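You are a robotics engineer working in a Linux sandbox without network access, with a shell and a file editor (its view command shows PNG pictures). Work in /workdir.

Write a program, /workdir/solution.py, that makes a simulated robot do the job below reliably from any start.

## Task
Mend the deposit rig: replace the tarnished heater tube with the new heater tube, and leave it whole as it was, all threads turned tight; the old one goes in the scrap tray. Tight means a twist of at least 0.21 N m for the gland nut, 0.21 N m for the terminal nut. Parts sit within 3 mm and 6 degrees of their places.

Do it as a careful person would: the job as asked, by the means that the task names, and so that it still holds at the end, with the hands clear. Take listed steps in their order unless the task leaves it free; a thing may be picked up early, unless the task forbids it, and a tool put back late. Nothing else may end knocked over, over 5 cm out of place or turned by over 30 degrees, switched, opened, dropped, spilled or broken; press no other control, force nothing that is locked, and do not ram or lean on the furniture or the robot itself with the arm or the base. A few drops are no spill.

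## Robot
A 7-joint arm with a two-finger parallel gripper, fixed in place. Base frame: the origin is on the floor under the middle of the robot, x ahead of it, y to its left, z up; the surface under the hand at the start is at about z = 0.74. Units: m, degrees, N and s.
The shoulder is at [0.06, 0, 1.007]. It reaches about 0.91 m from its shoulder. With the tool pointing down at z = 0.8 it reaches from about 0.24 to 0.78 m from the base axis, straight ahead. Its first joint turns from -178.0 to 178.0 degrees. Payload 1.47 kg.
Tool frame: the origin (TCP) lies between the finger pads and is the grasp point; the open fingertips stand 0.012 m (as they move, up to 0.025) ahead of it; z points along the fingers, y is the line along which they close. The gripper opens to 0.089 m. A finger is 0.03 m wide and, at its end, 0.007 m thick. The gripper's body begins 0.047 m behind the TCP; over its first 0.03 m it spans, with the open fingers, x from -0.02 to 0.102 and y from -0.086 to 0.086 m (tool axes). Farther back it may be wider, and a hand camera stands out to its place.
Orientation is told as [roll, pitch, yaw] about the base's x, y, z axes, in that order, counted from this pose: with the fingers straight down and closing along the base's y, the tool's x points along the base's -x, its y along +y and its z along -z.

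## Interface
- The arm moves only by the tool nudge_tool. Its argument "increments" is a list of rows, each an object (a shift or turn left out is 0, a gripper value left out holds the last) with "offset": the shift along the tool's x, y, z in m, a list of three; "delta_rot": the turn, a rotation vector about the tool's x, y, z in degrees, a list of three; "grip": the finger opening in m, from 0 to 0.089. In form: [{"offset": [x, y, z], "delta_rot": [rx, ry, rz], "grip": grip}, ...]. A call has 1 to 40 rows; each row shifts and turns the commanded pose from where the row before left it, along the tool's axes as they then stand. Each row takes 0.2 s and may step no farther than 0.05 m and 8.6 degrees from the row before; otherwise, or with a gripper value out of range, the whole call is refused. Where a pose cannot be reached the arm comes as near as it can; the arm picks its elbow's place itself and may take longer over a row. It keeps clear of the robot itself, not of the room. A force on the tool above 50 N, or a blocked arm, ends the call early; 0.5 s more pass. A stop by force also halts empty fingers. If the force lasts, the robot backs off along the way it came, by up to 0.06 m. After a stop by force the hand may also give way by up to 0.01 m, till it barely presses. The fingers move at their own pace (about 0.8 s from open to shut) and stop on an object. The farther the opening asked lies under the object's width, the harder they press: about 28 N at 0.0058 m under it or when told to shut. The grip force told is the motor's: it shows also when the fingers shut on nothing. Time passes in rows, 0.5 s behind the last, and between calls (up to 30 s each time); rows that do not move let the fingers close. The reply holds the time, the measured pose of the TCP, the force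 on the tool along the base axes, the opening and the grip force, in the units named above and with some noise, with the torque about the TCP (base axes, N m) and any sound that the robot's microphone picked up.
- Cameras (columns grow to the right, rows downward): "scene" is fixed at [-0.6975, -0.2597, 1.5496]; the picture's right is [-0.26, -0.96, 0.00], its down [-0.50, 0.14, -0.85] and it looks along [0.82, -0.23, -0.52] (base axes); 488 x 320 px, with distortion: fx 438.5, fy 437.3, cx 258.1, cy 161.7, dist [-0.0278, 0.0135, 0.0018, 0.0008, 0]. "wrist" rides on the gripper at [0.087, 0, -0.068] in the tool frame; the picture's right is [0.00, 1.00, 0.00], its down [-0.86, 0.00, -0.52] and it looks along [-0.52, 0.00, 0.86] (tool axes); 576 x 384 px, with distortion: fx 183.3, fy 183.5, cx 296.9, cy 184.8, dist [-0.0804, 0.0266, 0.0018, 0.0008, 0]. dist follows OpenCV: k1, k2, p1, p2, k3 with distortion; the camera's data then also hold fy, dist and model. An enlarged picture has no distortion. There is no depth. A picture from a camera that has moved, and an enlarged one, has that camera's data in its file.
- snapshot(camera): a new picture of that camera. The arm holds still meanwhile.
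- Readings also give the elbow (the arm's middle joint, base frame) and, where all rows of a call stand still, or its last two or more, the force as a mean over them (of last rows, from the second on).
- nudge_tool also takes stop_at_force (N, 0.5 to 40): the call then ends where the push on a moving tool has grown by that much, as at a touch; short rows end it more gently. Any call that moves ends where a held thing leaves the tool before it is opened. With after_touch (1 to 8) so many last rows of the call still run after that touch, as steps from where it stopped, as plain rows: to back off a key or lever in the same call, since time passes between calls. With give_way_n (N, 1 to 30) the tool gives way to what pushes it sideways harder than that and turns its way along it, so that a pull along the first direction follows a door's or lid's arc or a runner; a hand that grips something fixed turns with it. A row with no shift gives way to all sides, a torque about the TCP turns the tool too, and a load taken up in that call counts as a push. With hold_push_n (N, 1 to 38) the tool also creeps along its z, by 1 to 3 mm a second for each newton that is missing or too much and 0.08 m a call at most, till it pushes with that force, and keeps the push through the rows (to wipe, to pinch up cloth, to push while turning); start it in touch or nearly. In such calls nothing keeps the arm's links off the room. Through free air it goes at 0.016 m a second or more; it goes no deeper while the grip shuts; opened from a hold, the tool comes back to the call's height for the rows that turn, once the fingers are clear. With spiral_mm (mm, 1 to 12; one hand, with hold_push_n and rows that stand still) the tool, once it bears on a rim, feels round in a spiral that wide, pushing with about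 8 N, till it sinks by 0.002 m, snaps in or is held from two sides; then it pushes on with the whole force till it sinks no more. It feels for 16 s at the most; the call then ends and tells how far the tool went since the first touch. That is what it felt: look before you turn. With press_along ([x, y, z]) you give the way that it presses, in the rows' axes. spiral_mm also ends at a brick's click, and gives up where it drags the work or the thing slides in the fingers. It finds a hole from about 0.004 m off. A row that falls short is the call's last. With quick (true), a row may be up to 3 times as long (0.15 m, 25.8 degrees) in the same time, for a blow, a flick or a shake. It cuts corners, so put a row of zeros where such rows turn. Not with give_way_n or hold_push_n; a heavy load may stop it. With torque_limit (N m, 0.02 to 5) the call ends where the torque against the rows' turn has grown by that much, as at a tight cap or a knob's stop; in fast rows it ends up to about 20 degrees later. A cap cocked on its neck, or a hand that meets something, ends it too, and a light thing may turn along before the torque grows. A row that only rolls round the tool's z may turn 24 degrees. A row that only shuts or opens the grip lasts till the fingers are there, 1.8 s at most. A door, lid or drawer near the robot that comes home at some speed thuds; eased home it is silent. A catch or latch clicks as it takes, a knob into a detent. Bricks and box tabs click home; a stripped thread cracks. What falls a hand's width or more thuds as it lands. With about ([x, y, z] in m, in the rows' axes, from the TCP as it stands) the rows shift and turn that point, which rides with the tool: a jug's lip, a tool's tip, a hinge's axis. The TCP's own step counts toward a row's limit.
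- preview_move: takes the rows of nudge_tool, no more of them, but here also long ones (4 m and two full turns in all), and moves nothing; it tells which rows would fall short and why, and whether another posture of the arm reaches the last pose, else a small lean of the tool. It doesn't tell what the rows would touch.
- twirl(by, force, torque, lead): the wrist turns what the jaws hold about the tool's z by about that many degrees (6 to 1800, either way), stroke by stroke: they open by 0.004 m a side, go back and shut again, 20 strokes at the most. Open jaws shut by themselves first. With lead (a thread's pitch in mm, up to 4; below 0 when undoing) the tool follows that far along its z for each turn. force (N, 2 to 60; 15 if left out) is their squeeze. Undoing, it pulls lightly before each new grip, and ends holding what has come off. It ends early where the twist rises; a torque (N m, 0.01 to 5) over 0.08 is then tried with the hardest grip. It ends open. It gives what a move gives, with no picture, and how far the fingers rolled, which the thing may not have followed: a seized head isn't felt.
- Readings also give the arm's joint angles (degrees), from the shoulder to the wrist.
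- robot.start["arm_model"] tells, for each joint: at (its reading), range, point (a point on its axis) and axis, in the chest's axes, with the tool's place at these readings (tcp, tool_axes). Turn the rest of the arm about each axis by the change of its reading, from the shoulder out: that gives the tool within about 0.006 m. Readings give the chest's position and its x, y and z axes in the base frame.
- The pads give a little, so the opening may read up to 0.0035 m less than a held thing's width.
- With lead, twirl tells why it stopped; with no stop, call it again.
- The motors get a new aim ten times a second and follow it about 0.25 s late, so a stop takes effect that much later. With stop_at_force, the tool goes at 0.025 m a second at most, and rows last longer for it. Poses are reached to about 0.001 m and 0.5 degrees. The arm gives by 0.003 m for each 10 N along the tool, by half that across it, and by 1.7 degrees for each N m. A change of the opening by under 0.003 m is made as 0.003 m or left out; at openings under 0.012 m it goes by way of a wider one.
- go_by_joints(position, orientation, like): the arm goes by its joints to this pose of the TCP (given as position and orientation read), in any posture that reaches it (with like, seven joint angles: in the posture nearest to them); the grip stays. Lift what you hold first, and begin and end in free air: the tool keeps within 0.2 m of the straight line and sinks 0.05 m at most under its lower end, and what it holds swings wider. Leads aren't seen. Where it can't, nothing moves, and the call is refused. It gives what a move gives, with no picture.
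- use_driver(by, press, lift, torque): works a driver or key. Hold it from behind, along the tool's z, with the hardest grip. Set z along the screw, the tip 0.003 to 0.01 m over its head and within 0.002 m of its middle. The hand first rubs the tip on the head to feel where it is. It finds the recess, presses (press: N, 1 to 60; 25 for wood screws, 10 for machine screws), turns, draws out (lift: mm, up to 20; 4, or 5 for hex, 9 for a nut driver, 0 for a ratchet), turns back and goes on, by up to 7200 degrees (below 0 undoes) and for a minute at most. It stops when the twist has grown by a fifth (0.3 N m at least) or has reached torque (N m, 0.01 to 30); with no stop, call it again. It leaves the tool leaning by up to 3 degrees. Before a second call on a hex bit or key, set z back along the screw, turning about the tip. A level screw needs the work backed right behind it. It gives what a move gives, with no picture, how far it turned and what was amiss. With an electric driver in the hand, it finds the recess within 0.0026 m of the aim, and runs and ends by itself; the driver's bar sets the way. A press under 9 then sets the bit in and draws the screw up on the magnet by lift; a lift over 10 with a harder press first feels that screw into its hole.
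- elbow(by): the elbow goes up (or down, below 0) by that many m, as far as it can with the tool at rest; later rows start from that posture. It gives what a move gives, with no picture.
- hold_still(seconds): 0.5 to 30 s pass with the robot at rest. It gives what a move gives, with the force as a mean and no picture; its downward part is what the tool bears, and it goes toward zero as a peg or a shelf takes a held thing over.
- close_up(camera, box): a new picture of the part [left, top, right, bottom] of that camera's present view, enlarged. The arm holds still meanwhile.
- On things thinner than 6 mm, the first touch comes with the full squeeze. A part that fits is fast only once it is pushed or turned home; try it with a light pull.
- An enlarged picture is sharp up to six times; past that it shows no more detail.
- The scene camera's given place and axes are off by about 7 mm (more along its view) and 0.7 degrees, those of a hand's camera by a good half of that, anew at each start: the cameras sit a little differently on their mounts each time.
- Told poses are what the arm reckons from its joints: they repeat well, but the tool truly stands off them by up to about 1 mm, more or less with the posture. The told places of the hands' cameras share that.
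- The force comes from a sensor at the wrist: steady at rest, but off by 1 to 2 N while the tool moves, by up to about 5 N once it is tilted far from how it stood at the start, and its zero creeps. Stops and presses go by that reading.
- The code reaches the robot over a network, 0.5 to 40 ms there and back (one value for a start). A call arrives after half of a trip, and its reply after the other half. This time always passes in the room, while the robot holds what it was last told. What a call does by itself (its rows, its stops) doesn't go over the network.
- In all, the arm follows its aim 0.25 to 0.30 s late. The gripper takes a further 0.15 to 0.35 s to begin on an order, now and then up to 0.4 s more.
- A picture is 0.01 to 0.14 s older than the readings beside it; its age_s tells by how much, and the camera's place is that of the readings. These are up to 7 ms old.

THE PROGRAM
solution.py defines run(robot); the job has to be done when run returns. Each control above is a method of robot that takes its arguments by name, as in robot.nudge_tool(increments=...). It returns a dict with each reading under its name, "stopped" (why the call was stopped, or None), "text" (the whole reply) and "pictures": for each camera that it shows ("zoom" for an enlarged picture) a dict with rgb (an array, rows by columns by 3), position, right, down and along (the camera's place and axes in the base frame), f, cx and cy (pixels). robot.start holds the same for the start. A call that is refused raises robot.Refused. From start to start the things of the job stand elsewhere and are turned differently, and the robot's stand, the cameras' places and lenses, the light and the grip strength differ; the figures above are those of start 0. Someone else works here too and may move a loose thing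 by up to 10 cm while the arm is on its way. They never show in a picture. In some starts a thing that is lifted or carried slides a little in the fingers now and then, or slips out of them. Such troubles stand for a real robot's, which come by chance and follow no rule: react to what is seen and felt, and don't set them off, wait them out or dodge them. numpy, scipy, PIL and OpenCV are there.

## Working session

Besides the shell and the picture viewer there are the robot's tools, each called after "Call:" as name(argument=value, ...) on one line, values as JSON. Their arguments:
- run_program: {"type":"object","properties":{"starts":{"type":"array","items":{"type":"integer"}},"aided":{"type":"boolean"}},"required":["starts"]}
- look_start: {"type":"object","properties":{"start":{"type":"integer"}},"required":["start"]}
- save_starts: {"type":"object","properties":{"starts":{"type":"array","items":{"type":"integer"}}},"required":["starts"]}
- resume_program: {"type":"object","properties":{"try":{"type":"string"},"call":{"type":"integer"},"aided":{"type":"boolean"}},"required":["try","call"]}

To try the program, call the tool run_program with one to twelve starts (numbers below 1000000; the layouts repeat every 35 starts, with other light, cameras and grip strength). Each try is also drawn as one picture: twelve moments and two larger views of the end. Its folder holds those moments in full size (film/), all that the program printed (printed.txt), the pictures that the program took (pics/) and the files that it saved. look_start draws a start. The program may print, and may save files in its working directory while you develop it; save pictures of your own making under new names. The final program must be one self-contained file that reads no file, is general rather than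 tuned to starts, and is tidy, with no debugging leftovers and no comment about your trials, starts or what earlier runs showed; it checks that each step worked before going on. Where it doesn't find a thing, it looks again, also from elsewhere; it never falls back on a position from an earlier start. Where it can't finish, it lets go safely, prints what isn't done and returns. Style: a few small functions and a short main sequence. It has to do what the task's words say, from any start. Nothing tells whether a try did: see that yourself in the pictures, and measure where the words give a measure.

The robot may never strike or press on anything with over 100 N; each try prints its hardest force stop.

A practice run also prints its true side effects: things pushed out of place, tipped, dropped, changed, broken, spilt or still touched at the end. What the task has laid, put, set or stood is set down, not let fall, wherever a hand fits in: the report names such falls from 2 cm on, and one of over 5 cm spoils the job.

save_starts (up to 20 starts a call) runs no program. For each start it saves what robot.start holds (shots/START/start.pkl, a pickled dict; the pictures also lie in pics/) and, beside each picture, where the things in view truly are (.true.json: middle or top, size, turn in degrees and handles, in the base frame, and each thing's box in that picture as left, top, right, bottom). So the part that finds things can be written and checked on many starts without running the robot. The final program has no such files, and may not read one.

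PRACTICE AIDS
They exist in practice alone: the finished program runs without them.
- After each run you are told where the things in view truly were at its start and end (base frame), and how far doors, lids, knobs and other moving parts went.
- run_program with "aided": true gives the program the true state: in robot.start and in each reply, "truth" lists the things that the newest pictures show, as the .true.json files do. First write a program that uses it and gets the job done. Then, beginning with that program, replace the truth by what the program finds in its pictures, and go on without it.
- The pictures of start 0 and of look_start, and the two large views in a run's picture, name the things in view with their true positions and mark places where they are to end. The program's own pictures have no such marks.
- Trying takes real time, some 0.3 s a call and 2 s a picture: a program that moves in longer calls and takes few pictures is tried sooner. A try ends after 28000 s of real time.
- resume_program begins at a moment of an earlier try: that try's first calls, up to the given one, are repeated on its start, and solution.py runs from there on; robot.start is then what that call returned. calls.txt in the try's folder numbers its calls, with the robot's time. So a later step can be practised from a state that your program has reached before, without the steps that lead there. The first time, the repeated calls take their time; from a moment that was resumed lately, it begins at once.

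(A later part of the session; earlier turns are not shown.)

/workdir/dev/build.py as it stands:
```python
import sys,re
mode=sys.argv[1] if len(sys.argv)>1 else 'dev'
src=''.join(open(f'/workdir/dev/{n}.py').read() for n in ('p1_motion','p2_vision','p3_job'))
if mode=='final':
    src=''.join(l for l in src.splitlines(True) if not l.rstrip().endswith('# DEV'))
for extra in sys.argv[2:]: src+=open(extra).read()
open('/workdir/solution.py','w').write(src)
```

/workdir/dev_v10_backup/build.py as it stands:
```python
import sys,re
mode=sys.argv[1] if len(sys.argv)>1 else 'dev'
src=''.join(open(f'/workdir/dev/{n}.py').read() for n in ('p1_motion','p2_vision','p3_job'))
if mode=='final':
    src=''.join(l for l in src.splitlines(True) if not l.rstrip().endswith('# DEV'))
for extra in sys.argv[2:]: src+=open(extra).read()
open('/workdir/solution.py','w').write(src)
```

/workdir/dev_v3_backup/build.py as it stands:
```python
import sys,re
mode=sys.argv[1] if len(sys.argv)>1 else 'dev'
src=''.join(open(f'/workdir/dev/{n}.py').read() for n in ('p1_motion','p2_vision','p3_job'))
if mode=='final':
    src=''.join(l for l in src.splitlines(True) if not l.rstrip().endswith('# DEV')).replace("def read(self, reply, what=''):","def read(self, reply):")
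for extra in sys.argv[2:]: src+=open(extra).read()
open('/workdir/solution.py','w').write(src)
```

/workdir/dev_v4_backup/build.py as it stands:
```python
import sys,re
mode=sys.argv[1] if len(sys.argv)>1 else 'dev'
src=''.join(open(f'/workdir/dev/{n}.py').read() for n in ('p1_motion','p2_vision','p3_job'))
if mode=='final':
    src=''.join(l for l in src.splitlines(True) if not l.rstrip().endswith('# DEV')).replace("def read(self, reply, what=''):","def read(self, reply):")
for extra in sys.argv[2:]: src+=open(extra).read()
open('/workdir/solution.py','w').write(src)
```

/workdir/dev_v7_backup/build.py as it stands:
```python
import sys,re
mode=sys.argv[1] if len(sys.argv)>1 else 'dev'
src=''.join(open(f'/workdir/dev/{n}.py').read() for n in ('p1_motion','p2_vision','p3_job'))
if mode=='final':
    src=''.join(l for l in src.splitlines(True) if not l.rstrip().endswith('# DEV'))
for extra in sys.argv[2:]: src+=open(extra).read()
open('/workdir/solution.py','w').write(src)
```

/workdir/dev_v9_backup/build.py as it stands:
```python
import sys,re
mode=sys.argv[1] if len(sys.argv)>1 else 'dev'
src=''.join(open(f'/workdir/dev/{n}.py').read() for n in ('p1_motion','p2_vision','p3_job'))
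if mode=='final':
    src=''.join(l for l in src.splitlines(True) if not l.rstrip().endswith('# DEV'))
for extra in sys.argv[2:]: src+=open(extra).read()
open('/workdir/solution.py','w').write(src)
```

```bash
cd /workdir && grep -B2 TROUBLE runs/043_start192/log.txt | grep '^   \.' | cut -c1-160; grep -h -A6 "^UNTWIST" runs/03[346]_*/log.txt | cut -c1-170 | head -24; cd dev; python build.py final; cd ..; awk 'length>120' solution.py; grep -n -E "DEV|log\(|pickle|open\(|truth|TRUTH" solution.py; python -c "import solution" && wc -l solution.py; python -m pyflakes solution.py 2>/dev/null
```

```text
UNTWIST [-76.1, -36.1, 119.5, 82.4, 31.2, 79.4, -2.3]
   .  t 543.5 [0.3422, 0.5127, 1.1496] [0.2, 0.2, -135.1] F [0.1, -0.4, 0.1] T [0.05, 0.02, 0.02] w 0.0159 0.0 q [-97, -40, 124, 39, 35, 111, 4]  
   .  t 545.0 [0.2618, 0.368, 1.1502] [0.2, 0.4, -135.0] F [-0.1, -0.4, 0.4] T [0.05, 0.0, 0.02] w 0.0159 0.1 q [-49, 20, 125, 96, -17, 95, 31]  
   .  t 545.8 [0.2623, 0.3685, 1.1505] [0.2, 0.2, -135.1] F [0.2, -0.2, 0.1] T [0.03, 0.03, 0.02] w 0.0159 0.1 q [-49, 20, 124, 96, -16, 95, 31]  
   .  t 549.0 [0.2626, 0.3678, 1.1498] [0.1, 0.0, -118.8] F [0.1, -0.3, 0.2] T [0.04, 0.01, 0.02] w 0.0159 0.1 q [61, -9, 0, 97, 0, 92, 0]  
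   .  t 550.0 [0.2625, 0.3679, 1.1499] [0.1, 0.0, -118.8] F [0.1, -0.2, 0.0] T [0.03, 0.0, 0.02] w 0.0159 0.0 q [61, -9, 0, 97, 0, 92, 0]  
DROP gland 2 [[0.346, 0.516, 0.873], [0.861, 0.886], 149.0, 0]
--
UNTWIST [-73.2, -38.9, 114.0, 82.6, 35.3, 80.9, -4.5]
   .  t 1122.4 [0.3433, 0.5139, 1.1502] [0.3, 0.4, -135.1] F [-0.5, -0.2, -0.4] T [0.05, -0.06, 0.02] w 0.0159 0.0 q [-97, -42, 118, 38, 40, 113, 3]  
   .  t 1124.0 [0.2628, 0.3679, 1.1501] [0.1, 0.5, -135.2] F [-0.5, 0.1, -0.3] T [0.0, -0.06, 0.02] w 0.0159 0.1 q [-14, -23, 58, 96, 19, 96, -1]  
   .  t 1124.7 [0.2633, 0.3683, 1.1506] [0.2, 0.3, -135.2] F [-0.2, -0.3, 0.0] T [0.05, -0.02, 0.02] w 0.0159 0.0 q [-14, -22, 58, 96, 19, 96, -1]  
   .  t 1127.0 [0.2631, 0.3679, 1.1496] [0.0, -0.1, -119.1] F [-0.3, -0.2, 0.0] T [0.04, -0.04, 0.03] w 0.0159 0.1 q [62, -9, -1, 97, 0, 92, 0]  
   .  t 1128.0 [0.263, 0.3678, 1.1499] [-0.1, 0.0, -119.1] F [-0.1, -0.2, 0.2] T [0.05, -0.02, 0.03] w 0.0159 0.1 q [62, -9, -1, 97, 0, 92, 0]  
DROP gland 3 [[0.345, 0.514, 0.907], [0.885, 0.929], 91.0, 35]
--
UNTWIST [-114.9, -41.4, 99.7, 91.8, 41.2, 82.3, -18.7]
   .  t 549.6 [0.6082, 0.072, 1.1503] [0.0, 0.0, 180.0] F [-0.1, 0.1, 0.0] T [0.0, -0.01, 0.0] w 0.016 0.0 q [-132, -38, 103, 57, 39, 108, -12]  
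   .  t 551.0 [0.4764, 0.0547, 1.1495] [-0.2, 0.1, 180.0] F [0.0, 0.4, 0.0] T [-0.04, 0.0, 0.0] w 0.016 0.1 q [-80, -32, 61, 95, 28, 100, -17]  
   .  t 551.7 [0.4765, 0.0549, 1.1496] [-0.1, -0.1, 180.0] F [0.0, 0.0, 0.0] T [-0.01, 0.02, 0.01] w 0.016 0.0 q [-80, -32, 62, 95, 28, 100, -17]  
   .  t 554.2 [0.4769, 0.0551, 1.1504] [0.1, 0.0, -172.3] F [-0.2, 0.0, -0.2] T [0.01, -0.03, 0.0] w 0.016 0.0 q [7, -9, 1, 97, 0, 92, 0]  
   .  t 555.2 [0.4766, 0.0553, 1.1507] [0.1, 0.1, -172.3] F [-0.2, 0.0, -0.1] T [0.0, -0.01, 0.0] w 0.016 0.1 q [7, -9, 1, 97, 0, 92, 0]  
DROP gland 3 [[0.602, 0.077, 0.911], [0.888, 0.935], 92.0, 62]
--
304:    red, green, blue = np.log(cv2.GaussianBlur(rgb.astype(np.float32), (0, 0), 0.7) + 8).transpose(2, 0, 1)
377:        misfit = np.abs(np.log(stats[:, cv2.CC_STAT_AREA] * GRID ** 2 / area))
1289 solution.py
```

```bash
cd /workdir && wc -l solution.py && python -c "import solution; print('ok')" && grep -n "DEV\|pickle\|open(" solution.py | head; ls
```

```text
1289 solution.py
ok
data
dev
dev_v10_backup
dev_v2_backup
dev_v3_backup
dev_v4_backup
dev_v7_backup
dev_v9_backup
pics
runs
shots
solution.py
start0
```

Call:
run_program(starts=[20,21,22,23,24,25,26,27,28,29,30,31], aided=false)

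```text
start 20: the program ran to its end; ended at 1146 s after 301 calls; force stops 0; side effects: none; picture: runs/044_start20/film.png
truly, at the start (base frame, m): new heater tube middle [0.476, -0.34, 0.824], turned -117.0 degrees; bus bar middle [0.378, -0.492, 0.895], turned -45.0 degrees; gland nut middle [0.339, -0.453, 0.867], turned -45.0 degrees; terminal nut middle [0.378, -0.492, 0.908], turned -45.0 degrees; tarnished heater tube middle [0.339, -0.453, 0.834], turned -45.0 degrees; tray top [0.191, -0.658, 0.744], turned -135.0 degrees; heater tube holder middle [0.487, -0.319, 0.762], turned -117.0 degrees
truly, at the end (base frame, m): new heater tube middle [0.339, -0.453, 0.835], turned -123.0 degrees; bus bar middle [0.378, -0.491, 0.895], turned -45.0 degrees; gland nut middle [0.339, -0.453, 0.867], turned -138.0 degrees; terminal nut middle [0.378, -0.492, 0.908], turned -9.0 degrees; tarnished heater tube middle [0.192, -0.66, 0.747], turned -45.0 degrees; tray top [0.191, -0.659, 0.744], turned -135.0 degrees; scrap tray middle [0.191, -0.659, 0.751], turned -135.0 degrees; heater tube holder middle [0.487, -0.319, 0.762], turned -117.0 degrees
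The rig is mended.

start 21: the program ran to its end; ended at 1131 s after 300 calls; force stops 0; side effects: none; picture: runs/044_start21/film.png
truly, at the start (base frame, m): new heater tube middle [0.535, 0.004, 0.824], turned -52.0 degrees; bus bar middle [0.665, -0.13, 0.895], turned 0.0 degrees; gland nut middle [0.61, -0.13, 0.867], turned 0.0 degrees; terminal nut middle [0.665, -0.13, 0.908], turned 0.0 degrees; tray top [0.65, -0.38, 0.744], turned -90.0 degrees; heater tube holder middle [0.52, 0.023, 0.762], turned -52.0 degrees
truly, at the end (base frame, m): new heater tube middle [0.61, -0.13, 0.835], turned -56.0 degrees; bus bar middle [0.665, -0.13, 0.895], turned 0.0 degrees; gland nut middle [0.61, -0.13, 0.867], turned 84.0 degrees; terminal nut middle [0.665, -0.13, 0.908], turned 42.0 degrees; tarnished heater tube middle [0.654, -0.381, 0.747], turned -1.0 degrees; tray top [0.651, -0.38, 0.744], turned -90.0 degrees; scrap tray middle [0.651, -0.38, 0.751], turned -90.0 degrees; leaflet middle [0.941, -0.182, 0.873], turned -90.0 degrees; heater tube holder middle [0.52, 0.023, 0.762], turned -52.0 degrees
The rig is mended.

start 22: the program ran to its end; ended at 1105 s after 292 calls; force stops 0; side effects: none; picture: runs/044_start22/film.png
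truly, at the start (base frame, m): new heater tube middle [0.415, -0.603, 0.824], turned -174.0 degrees; bus bar middle [0.27, -0.565, 0.895], turned -90.0 degrees; gland nut middle [0.27, -0.51, 0.867], turned -90.0 degrees; terminal nut middle [0.27, -0.565, 0.908], turned -90.0 degrees; tarnished heater tube middle [0.27, -0.51, 0.834], turned -90.0 degrees; tray top [0.02, -0.55, 0.744], turned 180.0 degrees
truly, at the end (base frame, m): new heater tube middle [0.27, -0.51, 0.834], turned 156.0 degrees; bus bar middle [0.27, -0.565, 0.895], turned -90.0 degrees; gland nut middle [0.27, -0.51, 0.867], turned 45.0 degrees; terminal nut middle [0.27, -0.565, 0.908], turned -33.0 degrees; tarnished heater tube middle [0.016, -0.551, 0.747], turned -90.0 degrees; tray top [0.02, -0.549, 0.744], turned -179.0 degrees; scrap tray middle [0.02, -0.549, 0.751], turned -179.0 degrees; leaflet middle [0.241, -0.838, 0.873], turned -164.0 degrees; heater tube holder middle [0.439, -0.6, 0.762], turned -174.0 degrees
The rig is mended.

start 23: the program ran to its end; ended at 1334 s after 306 calls; force stops 0; side effects: none; picture: runs/044_start23/film.png
truly, at the start (base frame, m): new heater tube middle [0.638, 0.396, 0.824], turned -60.0 degrees; bus bar middle [0.615, 0.17, 0.895], turned 0.0 degrees; gland nut middle [0.56, 0.17, 0.867], turned 0.0 degrees; terminal nut middle [0.615, 0.17, 0.908], turned 0.0 degrees; tray top [0.6, -0.08, 0.744], turned -90.0 degrees
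truly, at the end (base frame, m): new heater tube middle [0.56, 0.17, 0.835], turned -98.0 degrees; bus bar middle [0.615, 0.17, 0.895], turned 0.0 degrees; gland nut middle [0.56, 0.17, 0.867], turned 137.0 degrees; terminal nut middle [0.615, 0.17, 0.908], turned 24.0 degrees; tarnished heater tube middle [0.601, -0.082, 0.747], turned 0.0 degrees; tray top [0.6, -0.08, 0.744], turned -90.0 degrees; scrap tray middle [0.6, -0.08, 0.751], turned -90.0 degrees; leaflet middle [0.909, 0.128, 0.873], turned -81.0 degrees
The rig is mended.

start 24: the program ran to its end; ended at 1125 s after 297 calls; force stops 0; side effects: none; picture: runs/044_start24/film.png
truly, at the start (base frame, m): new heater tube middle [0.568, -0.437, 0.824], turned 178.0 degrees; bus bar middle [0.37, -0.565, 0.895], turned -90.0 degrees; gland nut middle [0.37, -0.51, 0.867], turned -90.0 degrees; terminal nut middle [0.37, -0.565, 0.908], turned -90.0 degrees; tarnished heater tube middle [0.37, -0.51, 0.834], turned -90.0 degrees; tray top [0.12, -0.55, 0.744], turned 180.0 degrees
truly, at the end (base frame, m): new heater tube middle [0.37, -0.51, 0.835], turned 130.0 degrees; bus bar middle [0.37, -0.565, 0.895], turned -90.0 degrees; gland nut middle [0.37, -0.51, 0.867], turned -143.0 degrees; terminal nut middle [0.37, -0.565, 0.908], turned -76.0 degrees; tarnished heater tube middle [0.119, -0.555, 0.747], turned -90.0 degrees; tray top [0.12, -0.549, 0.744], turned -180.0 degrees; scrap tray middle [0.12, -0.549, 0.751], turned -180.0 degrees; leaflet middle [0.485, -0.816, 0.873], turned 166.0 degrees; heater tube holder middle [0.592, -0.438, 0.762], turned 178.0 degrees
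The rig is mended.

start 25: the program ran to its end; ended at 1134 s after 302 calls; force stops 0; side effects: none; picture: runs/044_start25/film.png
truly, at the start (base frame, m): new heater tube middle [0.688, 0.064, 0.824], turned -64.0 degrees; bus bar middle [0.565, -0.13, 0.895], turned 0.0 degrees; gland nut middle [0.51, -0.13, 0.867], turned 0.0 degrees; terminal nut middle [0.565, -0.13, 0.908], turned 0.0 degrees; tarnished heater tube middle [0.51, -0.13, 0.834], turned 0.0 degrees; tray top [0.55, -0.38, 0.744], turned -90.0 degrees; heater tube holder middle [0.678, 0.085, 0.762], turned -64.0 degrees
truly, at the end (base frame, m): new heater tube middle [0.51, -0.13, 0.835], turned -70.0 degrees; bus bar middle [0.566, -0.13, 0.895], turned 0.0 degrees; gland nut middle [0.51, -0.13, 0.867], turned -94.0 degrees; terminal nut middle [0.565, -0.13, 0.908], turned 27.0 degrees; tarnished heater tube middle [0.553, -0.379, 0.747], turned 0.0 degrees; tray top [0.55, -0.38, 0.744], turned -90.0 degrees; scrap tray middle [0.55, -0.38, 0.751], turned -90.0 degrees; leaflet middle [0.906, -0.19, 0.873], turned -93.0 degrees
Mishap: a move was stopped: stopped in row 23: the held thing left the tool.
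The rig is mended.

start 26: the program ran to its end; ended at 1160 s after 342 calls; force stops 0; side effects: none; picture: runs/044_start26/film.png
truly, at the start (base frame, m): new heater tube middle [0.551, 0.38, 0.824], turned -119.0 degrees; bus bar middle [0.665, 0.27, 0.895], turned 0.0 degrees; gland nut middle [0.61, 0.27, 0.867], turned 0.0 degrees; terminal nut middle [0.665, 0.27, 0.908], turned 0.0 degrees; tray top [0.65, 0.02, 0.744], turned -90.0 degrees
truly, at the end (base frame, m): new heater tube middle [0.61, 0.27, 0.835], turned -156.0 degrees; bus bar middle [0.665, 0.27, 0.895], turned 0.0 degrees; gland nut middle [0.61, 0.27, 0.867], turned 158.0 degrees; terminal nut middle [0.665, 0.27, 0.908], turned -142.0 degrees; tarnished heater tube middle [0.652, 0.02, 0.747], turned 0.0 degrees; tray top [0.651, 0.02, 0.744], turned -90.0 degrees; scrap tray middle [0.651, 0.02, 0.751], turned -90.0 degrees; heater tube holder middle [0.563, 0.401, 0.762], turned -119.0 degrees; leaflet middle [0.936, 0.271, 0.873], turned -87.0 degrees
Mishap: a move was stopped: stopped in row 7: the held thing left the tool.
Mishap: a move was stopped: stopped in row 8: the held thing left the tool.
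The rig is mended.

start 27: the program ran to its end; ended at 1136 s after 297 calls; force stops 0; side effects: none; picture: runs/044_start27/film.png
truly, at the start (base frame, m): new heater tube middle [0.222, 0.652, 0.824], turned -22.0 degrees; bus bar middle [0.421, 0.59, 0.895], turned 45.0 degrees; gland nut middle [0.382, 0.552, 0.867], turned 45.0 degrees; terminal nut middle [0.421, 0.59, 0.908], turned 45.0 degrees; tarnished heater tube middle [0.382, 0.552, 0.834], turned 45.0 degrees; tray top [0.587, 0.403, 0.744], turned -45.0 degrees
truly, at the end (base frame, m): new heater tube middle [0.382, 0.551, 0.835], turned -54.0 degrees; bus bar middle [0.421, 0.59, 0.895], turned 45.0 degrees; gland nut middle [0.382, 0.552, 0.867], turned 146.0 degrees; terminal nut middle [0.421, 0.59, 0.908], turned 103.0 degrees; tarnished heater tube middle [0.588, 0.402, 0.747], turned 45.0 degrees; tray top [0.587, 0.403, 0.744], turned -45.0 degrees; scrap tray middle [0.587, 0.403, 0.751], turned -45.0 degrees; heater tube holder middle [0.2, 0.661, 0.762], turned -22.0 degrees; leaflet middle [0.628, 0.835, 0.873], turned -40.0 degrees
The rig is mended.

start 28: the program ran to its end; ended at 1401 s after 375 calls; force stops 0; side effects: none; picture: runs/044_start28/film.png
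truly, at the start (base frame, m): new heater tube middle [0.554, 0.136, 0.824], turned -107.0 degrees; bus bar middle [0.715, 0.07, 0.895], turned 0.0 degrees; gland nut middle [0.66, 0.07, 0.867], turned 0.0 degrees; terminal nut middle [0.715, 0.07, 0.908], turned 0.0 degrees; tarnished heater tube middle [0.66, 0.07, 0.834], turned 0.0 degrees; tray top [0.7, -0.18, 0.744], turned -90.0 degrees; heater tube holder middle [0.561, 0.159, 0.762], turned -107.0 degrees
truly, at the end (base frame, m): new heater tube middle [0.66, 0.07, 0.835], turned -127.0 degrees; bus bar middle [0.716, 0.071, 0.895], turned 0.0 degrees; gland nut middle [0.66, 0.07, 0.867], turned -165.0 degrees; terminal nut middle [0.715, 0.07, 0.908], turned 146.0 degrees; tarnished heater tube middle [0.702, -0.182, 0.747], turned 0.0 degrees; tray top [0.7, -0.18, 0.744], turned -90.0 degrees; scrap tray middle [0.7, -0.18, 0.751], turned -90.0 degrees; heater tube holder middle [0.561, 0.159, 0.762], turned -107.0 degrees; leaflet middle [1.018, -0.062, 0.873], turned -104.0 degrees
Mishap: a move was stopped: stopped in row 6: the held thing left the tool.
Mishap: the gland nut does not come up.
Mishap: the insulator bush is not in the fingers.
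The rig is mended.

start 29: the program ran to its end; ended at 1155 s after 301 calls; force stops 0; side effects: none; picture: runs/044_start29/film.png
truly, at the start (base frame, m): new heater tube middle [0.626, -0.382, 0.824], turned -123.0 degrees; bus bar middle [0.52, -0.492, 0.895], turned -45.0 degrees; gland nut middle [0.481, -0.453, 0.867], turned -45.0 degrees; terminal nut middle [0.52, -0.492, 0.908], turned -45.0 degrees; tarnished heater tube middle [0.481, -0.453, 0.834], turned -45.0 degrees; tray top [0.332, -0.658, 0.744], turned -135.0 degrees
truly, at the end (base frame, m): new heater tube middle [0.481, -0.452, 0.834], turned -135.0 degrees; bus bar middle [0.52, -0.492, 0.895], turned -46.0 degrees; gland nut middle [0.481, -0.453, 0.867], turned -87.0 degrees; terminal nut middle [0.52, -0.492, 0.908], turned 130.0 degrees; tarnished heater tube middle [0.332, -0.66, 0.747], turned -45.0 degrees; tray top [0.333, -0.659, 0.744], turned -135.0 degrees; scrap tray middle [0.333, -0.659, 0.751], turned -135.0 degrees; leaflet middle [0.674, -0.662, 0.873], turned -126.0 degrees; heater tube holder middle [0.639, -0.362, 0.762], turned -123.0 degrees
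The rig is mended.

start 30: the program ran to its end; ended at 1141 s after 298 calls; force stops 0; side effects: none; picture: runs/044_start30/film.png
truly, at the start (base frame, m): new heater tube middle [0.654, 0.344, 0.824], turned -119.0 degrees; bus bar middle [0.665, 0.12, 0.895], turned 0.0 degrees; gland nut middle [0.61, 0.12, 0.867], turned 0.0 degrees; terminal nut middle [0.665, 0.12, 0.908], turned 0.0 degrees; tarnished heater tube middle [0.61, 0.12, 0.834], turned 0.0 degrees; tray top [0.65, -0.13, 0.744], turned -90.0 degrees
truly, at the end (base frame, m): new heater tube middle [0.61, 0.12, 0.835], turned -149.0 degrees; bus bar middle [0.665, 0.121, 0.895], turned -1.0 degrees; gland nut middle [0.61, 0.12, 0.867], turned -51.0 degrees; terminal nut middle [0.665, 0.12, 0.908], turned -174.0 degrees; tarnished heater tube middle [0.652, -0.132, 0.747], turned 0.0 degrees; tray top [0.65, -0.13, 0.744], turned -90.0 degrees; scrap tray middle [0.65, -0.13, 0.751], turned -90.0 degrees
The rig is mended.

start 31: the program ran to its end; ended at 1154 s after 298 calls; force stops 0; side effects: none; picture: runs/044_start31/film.png
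truly, at the start (base frame, m): new heater tube middle [0.613, -0.171, 0.824], turned -118.0 degrees; bus bar middle [0.565, -0.33, 0.895], turned 0.0 degrees; gland nut middle [0.51, -0.33, 0.867], turned 0.0 degrees; terminal nut middle [0.565, -0.33, 0.908], turned 0.0 degrees; tarnished heater tube middle [0.51, -0.33, 0.834], turned 0.0 degrees; tray top [0.55, -0.58, 0.744], turned -90.0 degrees
truly, at the end (base frame, m): new heater tube middle [0.51, -0.33, 0.835], turned -100.0 degrees; bus bar middle [0.565, -0.33, 0.895], turned 0.0 degrees; gland nut middle [0.51, -0.33, 0.867], turned -8.0 degrees; terminal nut middle [0.565, -0.33, 0.908], turned 17.0 degrees; tarnished heater tube middle [0.552, -0.582, 0.747], turned 0.0 degrees; tray top [0.551, -0.58, 0.744], turned -90.0 degrees; scrap tray middle [0.551, -0.58, 0.751], turned -90.0 degrees; heater tube holder middle [0.625, -0.15, 0.762], turned -118.0 degrees; leaflet middle [0.86, -0.258, 0.873], turned -96.0 degrees
The rig is mended.
```

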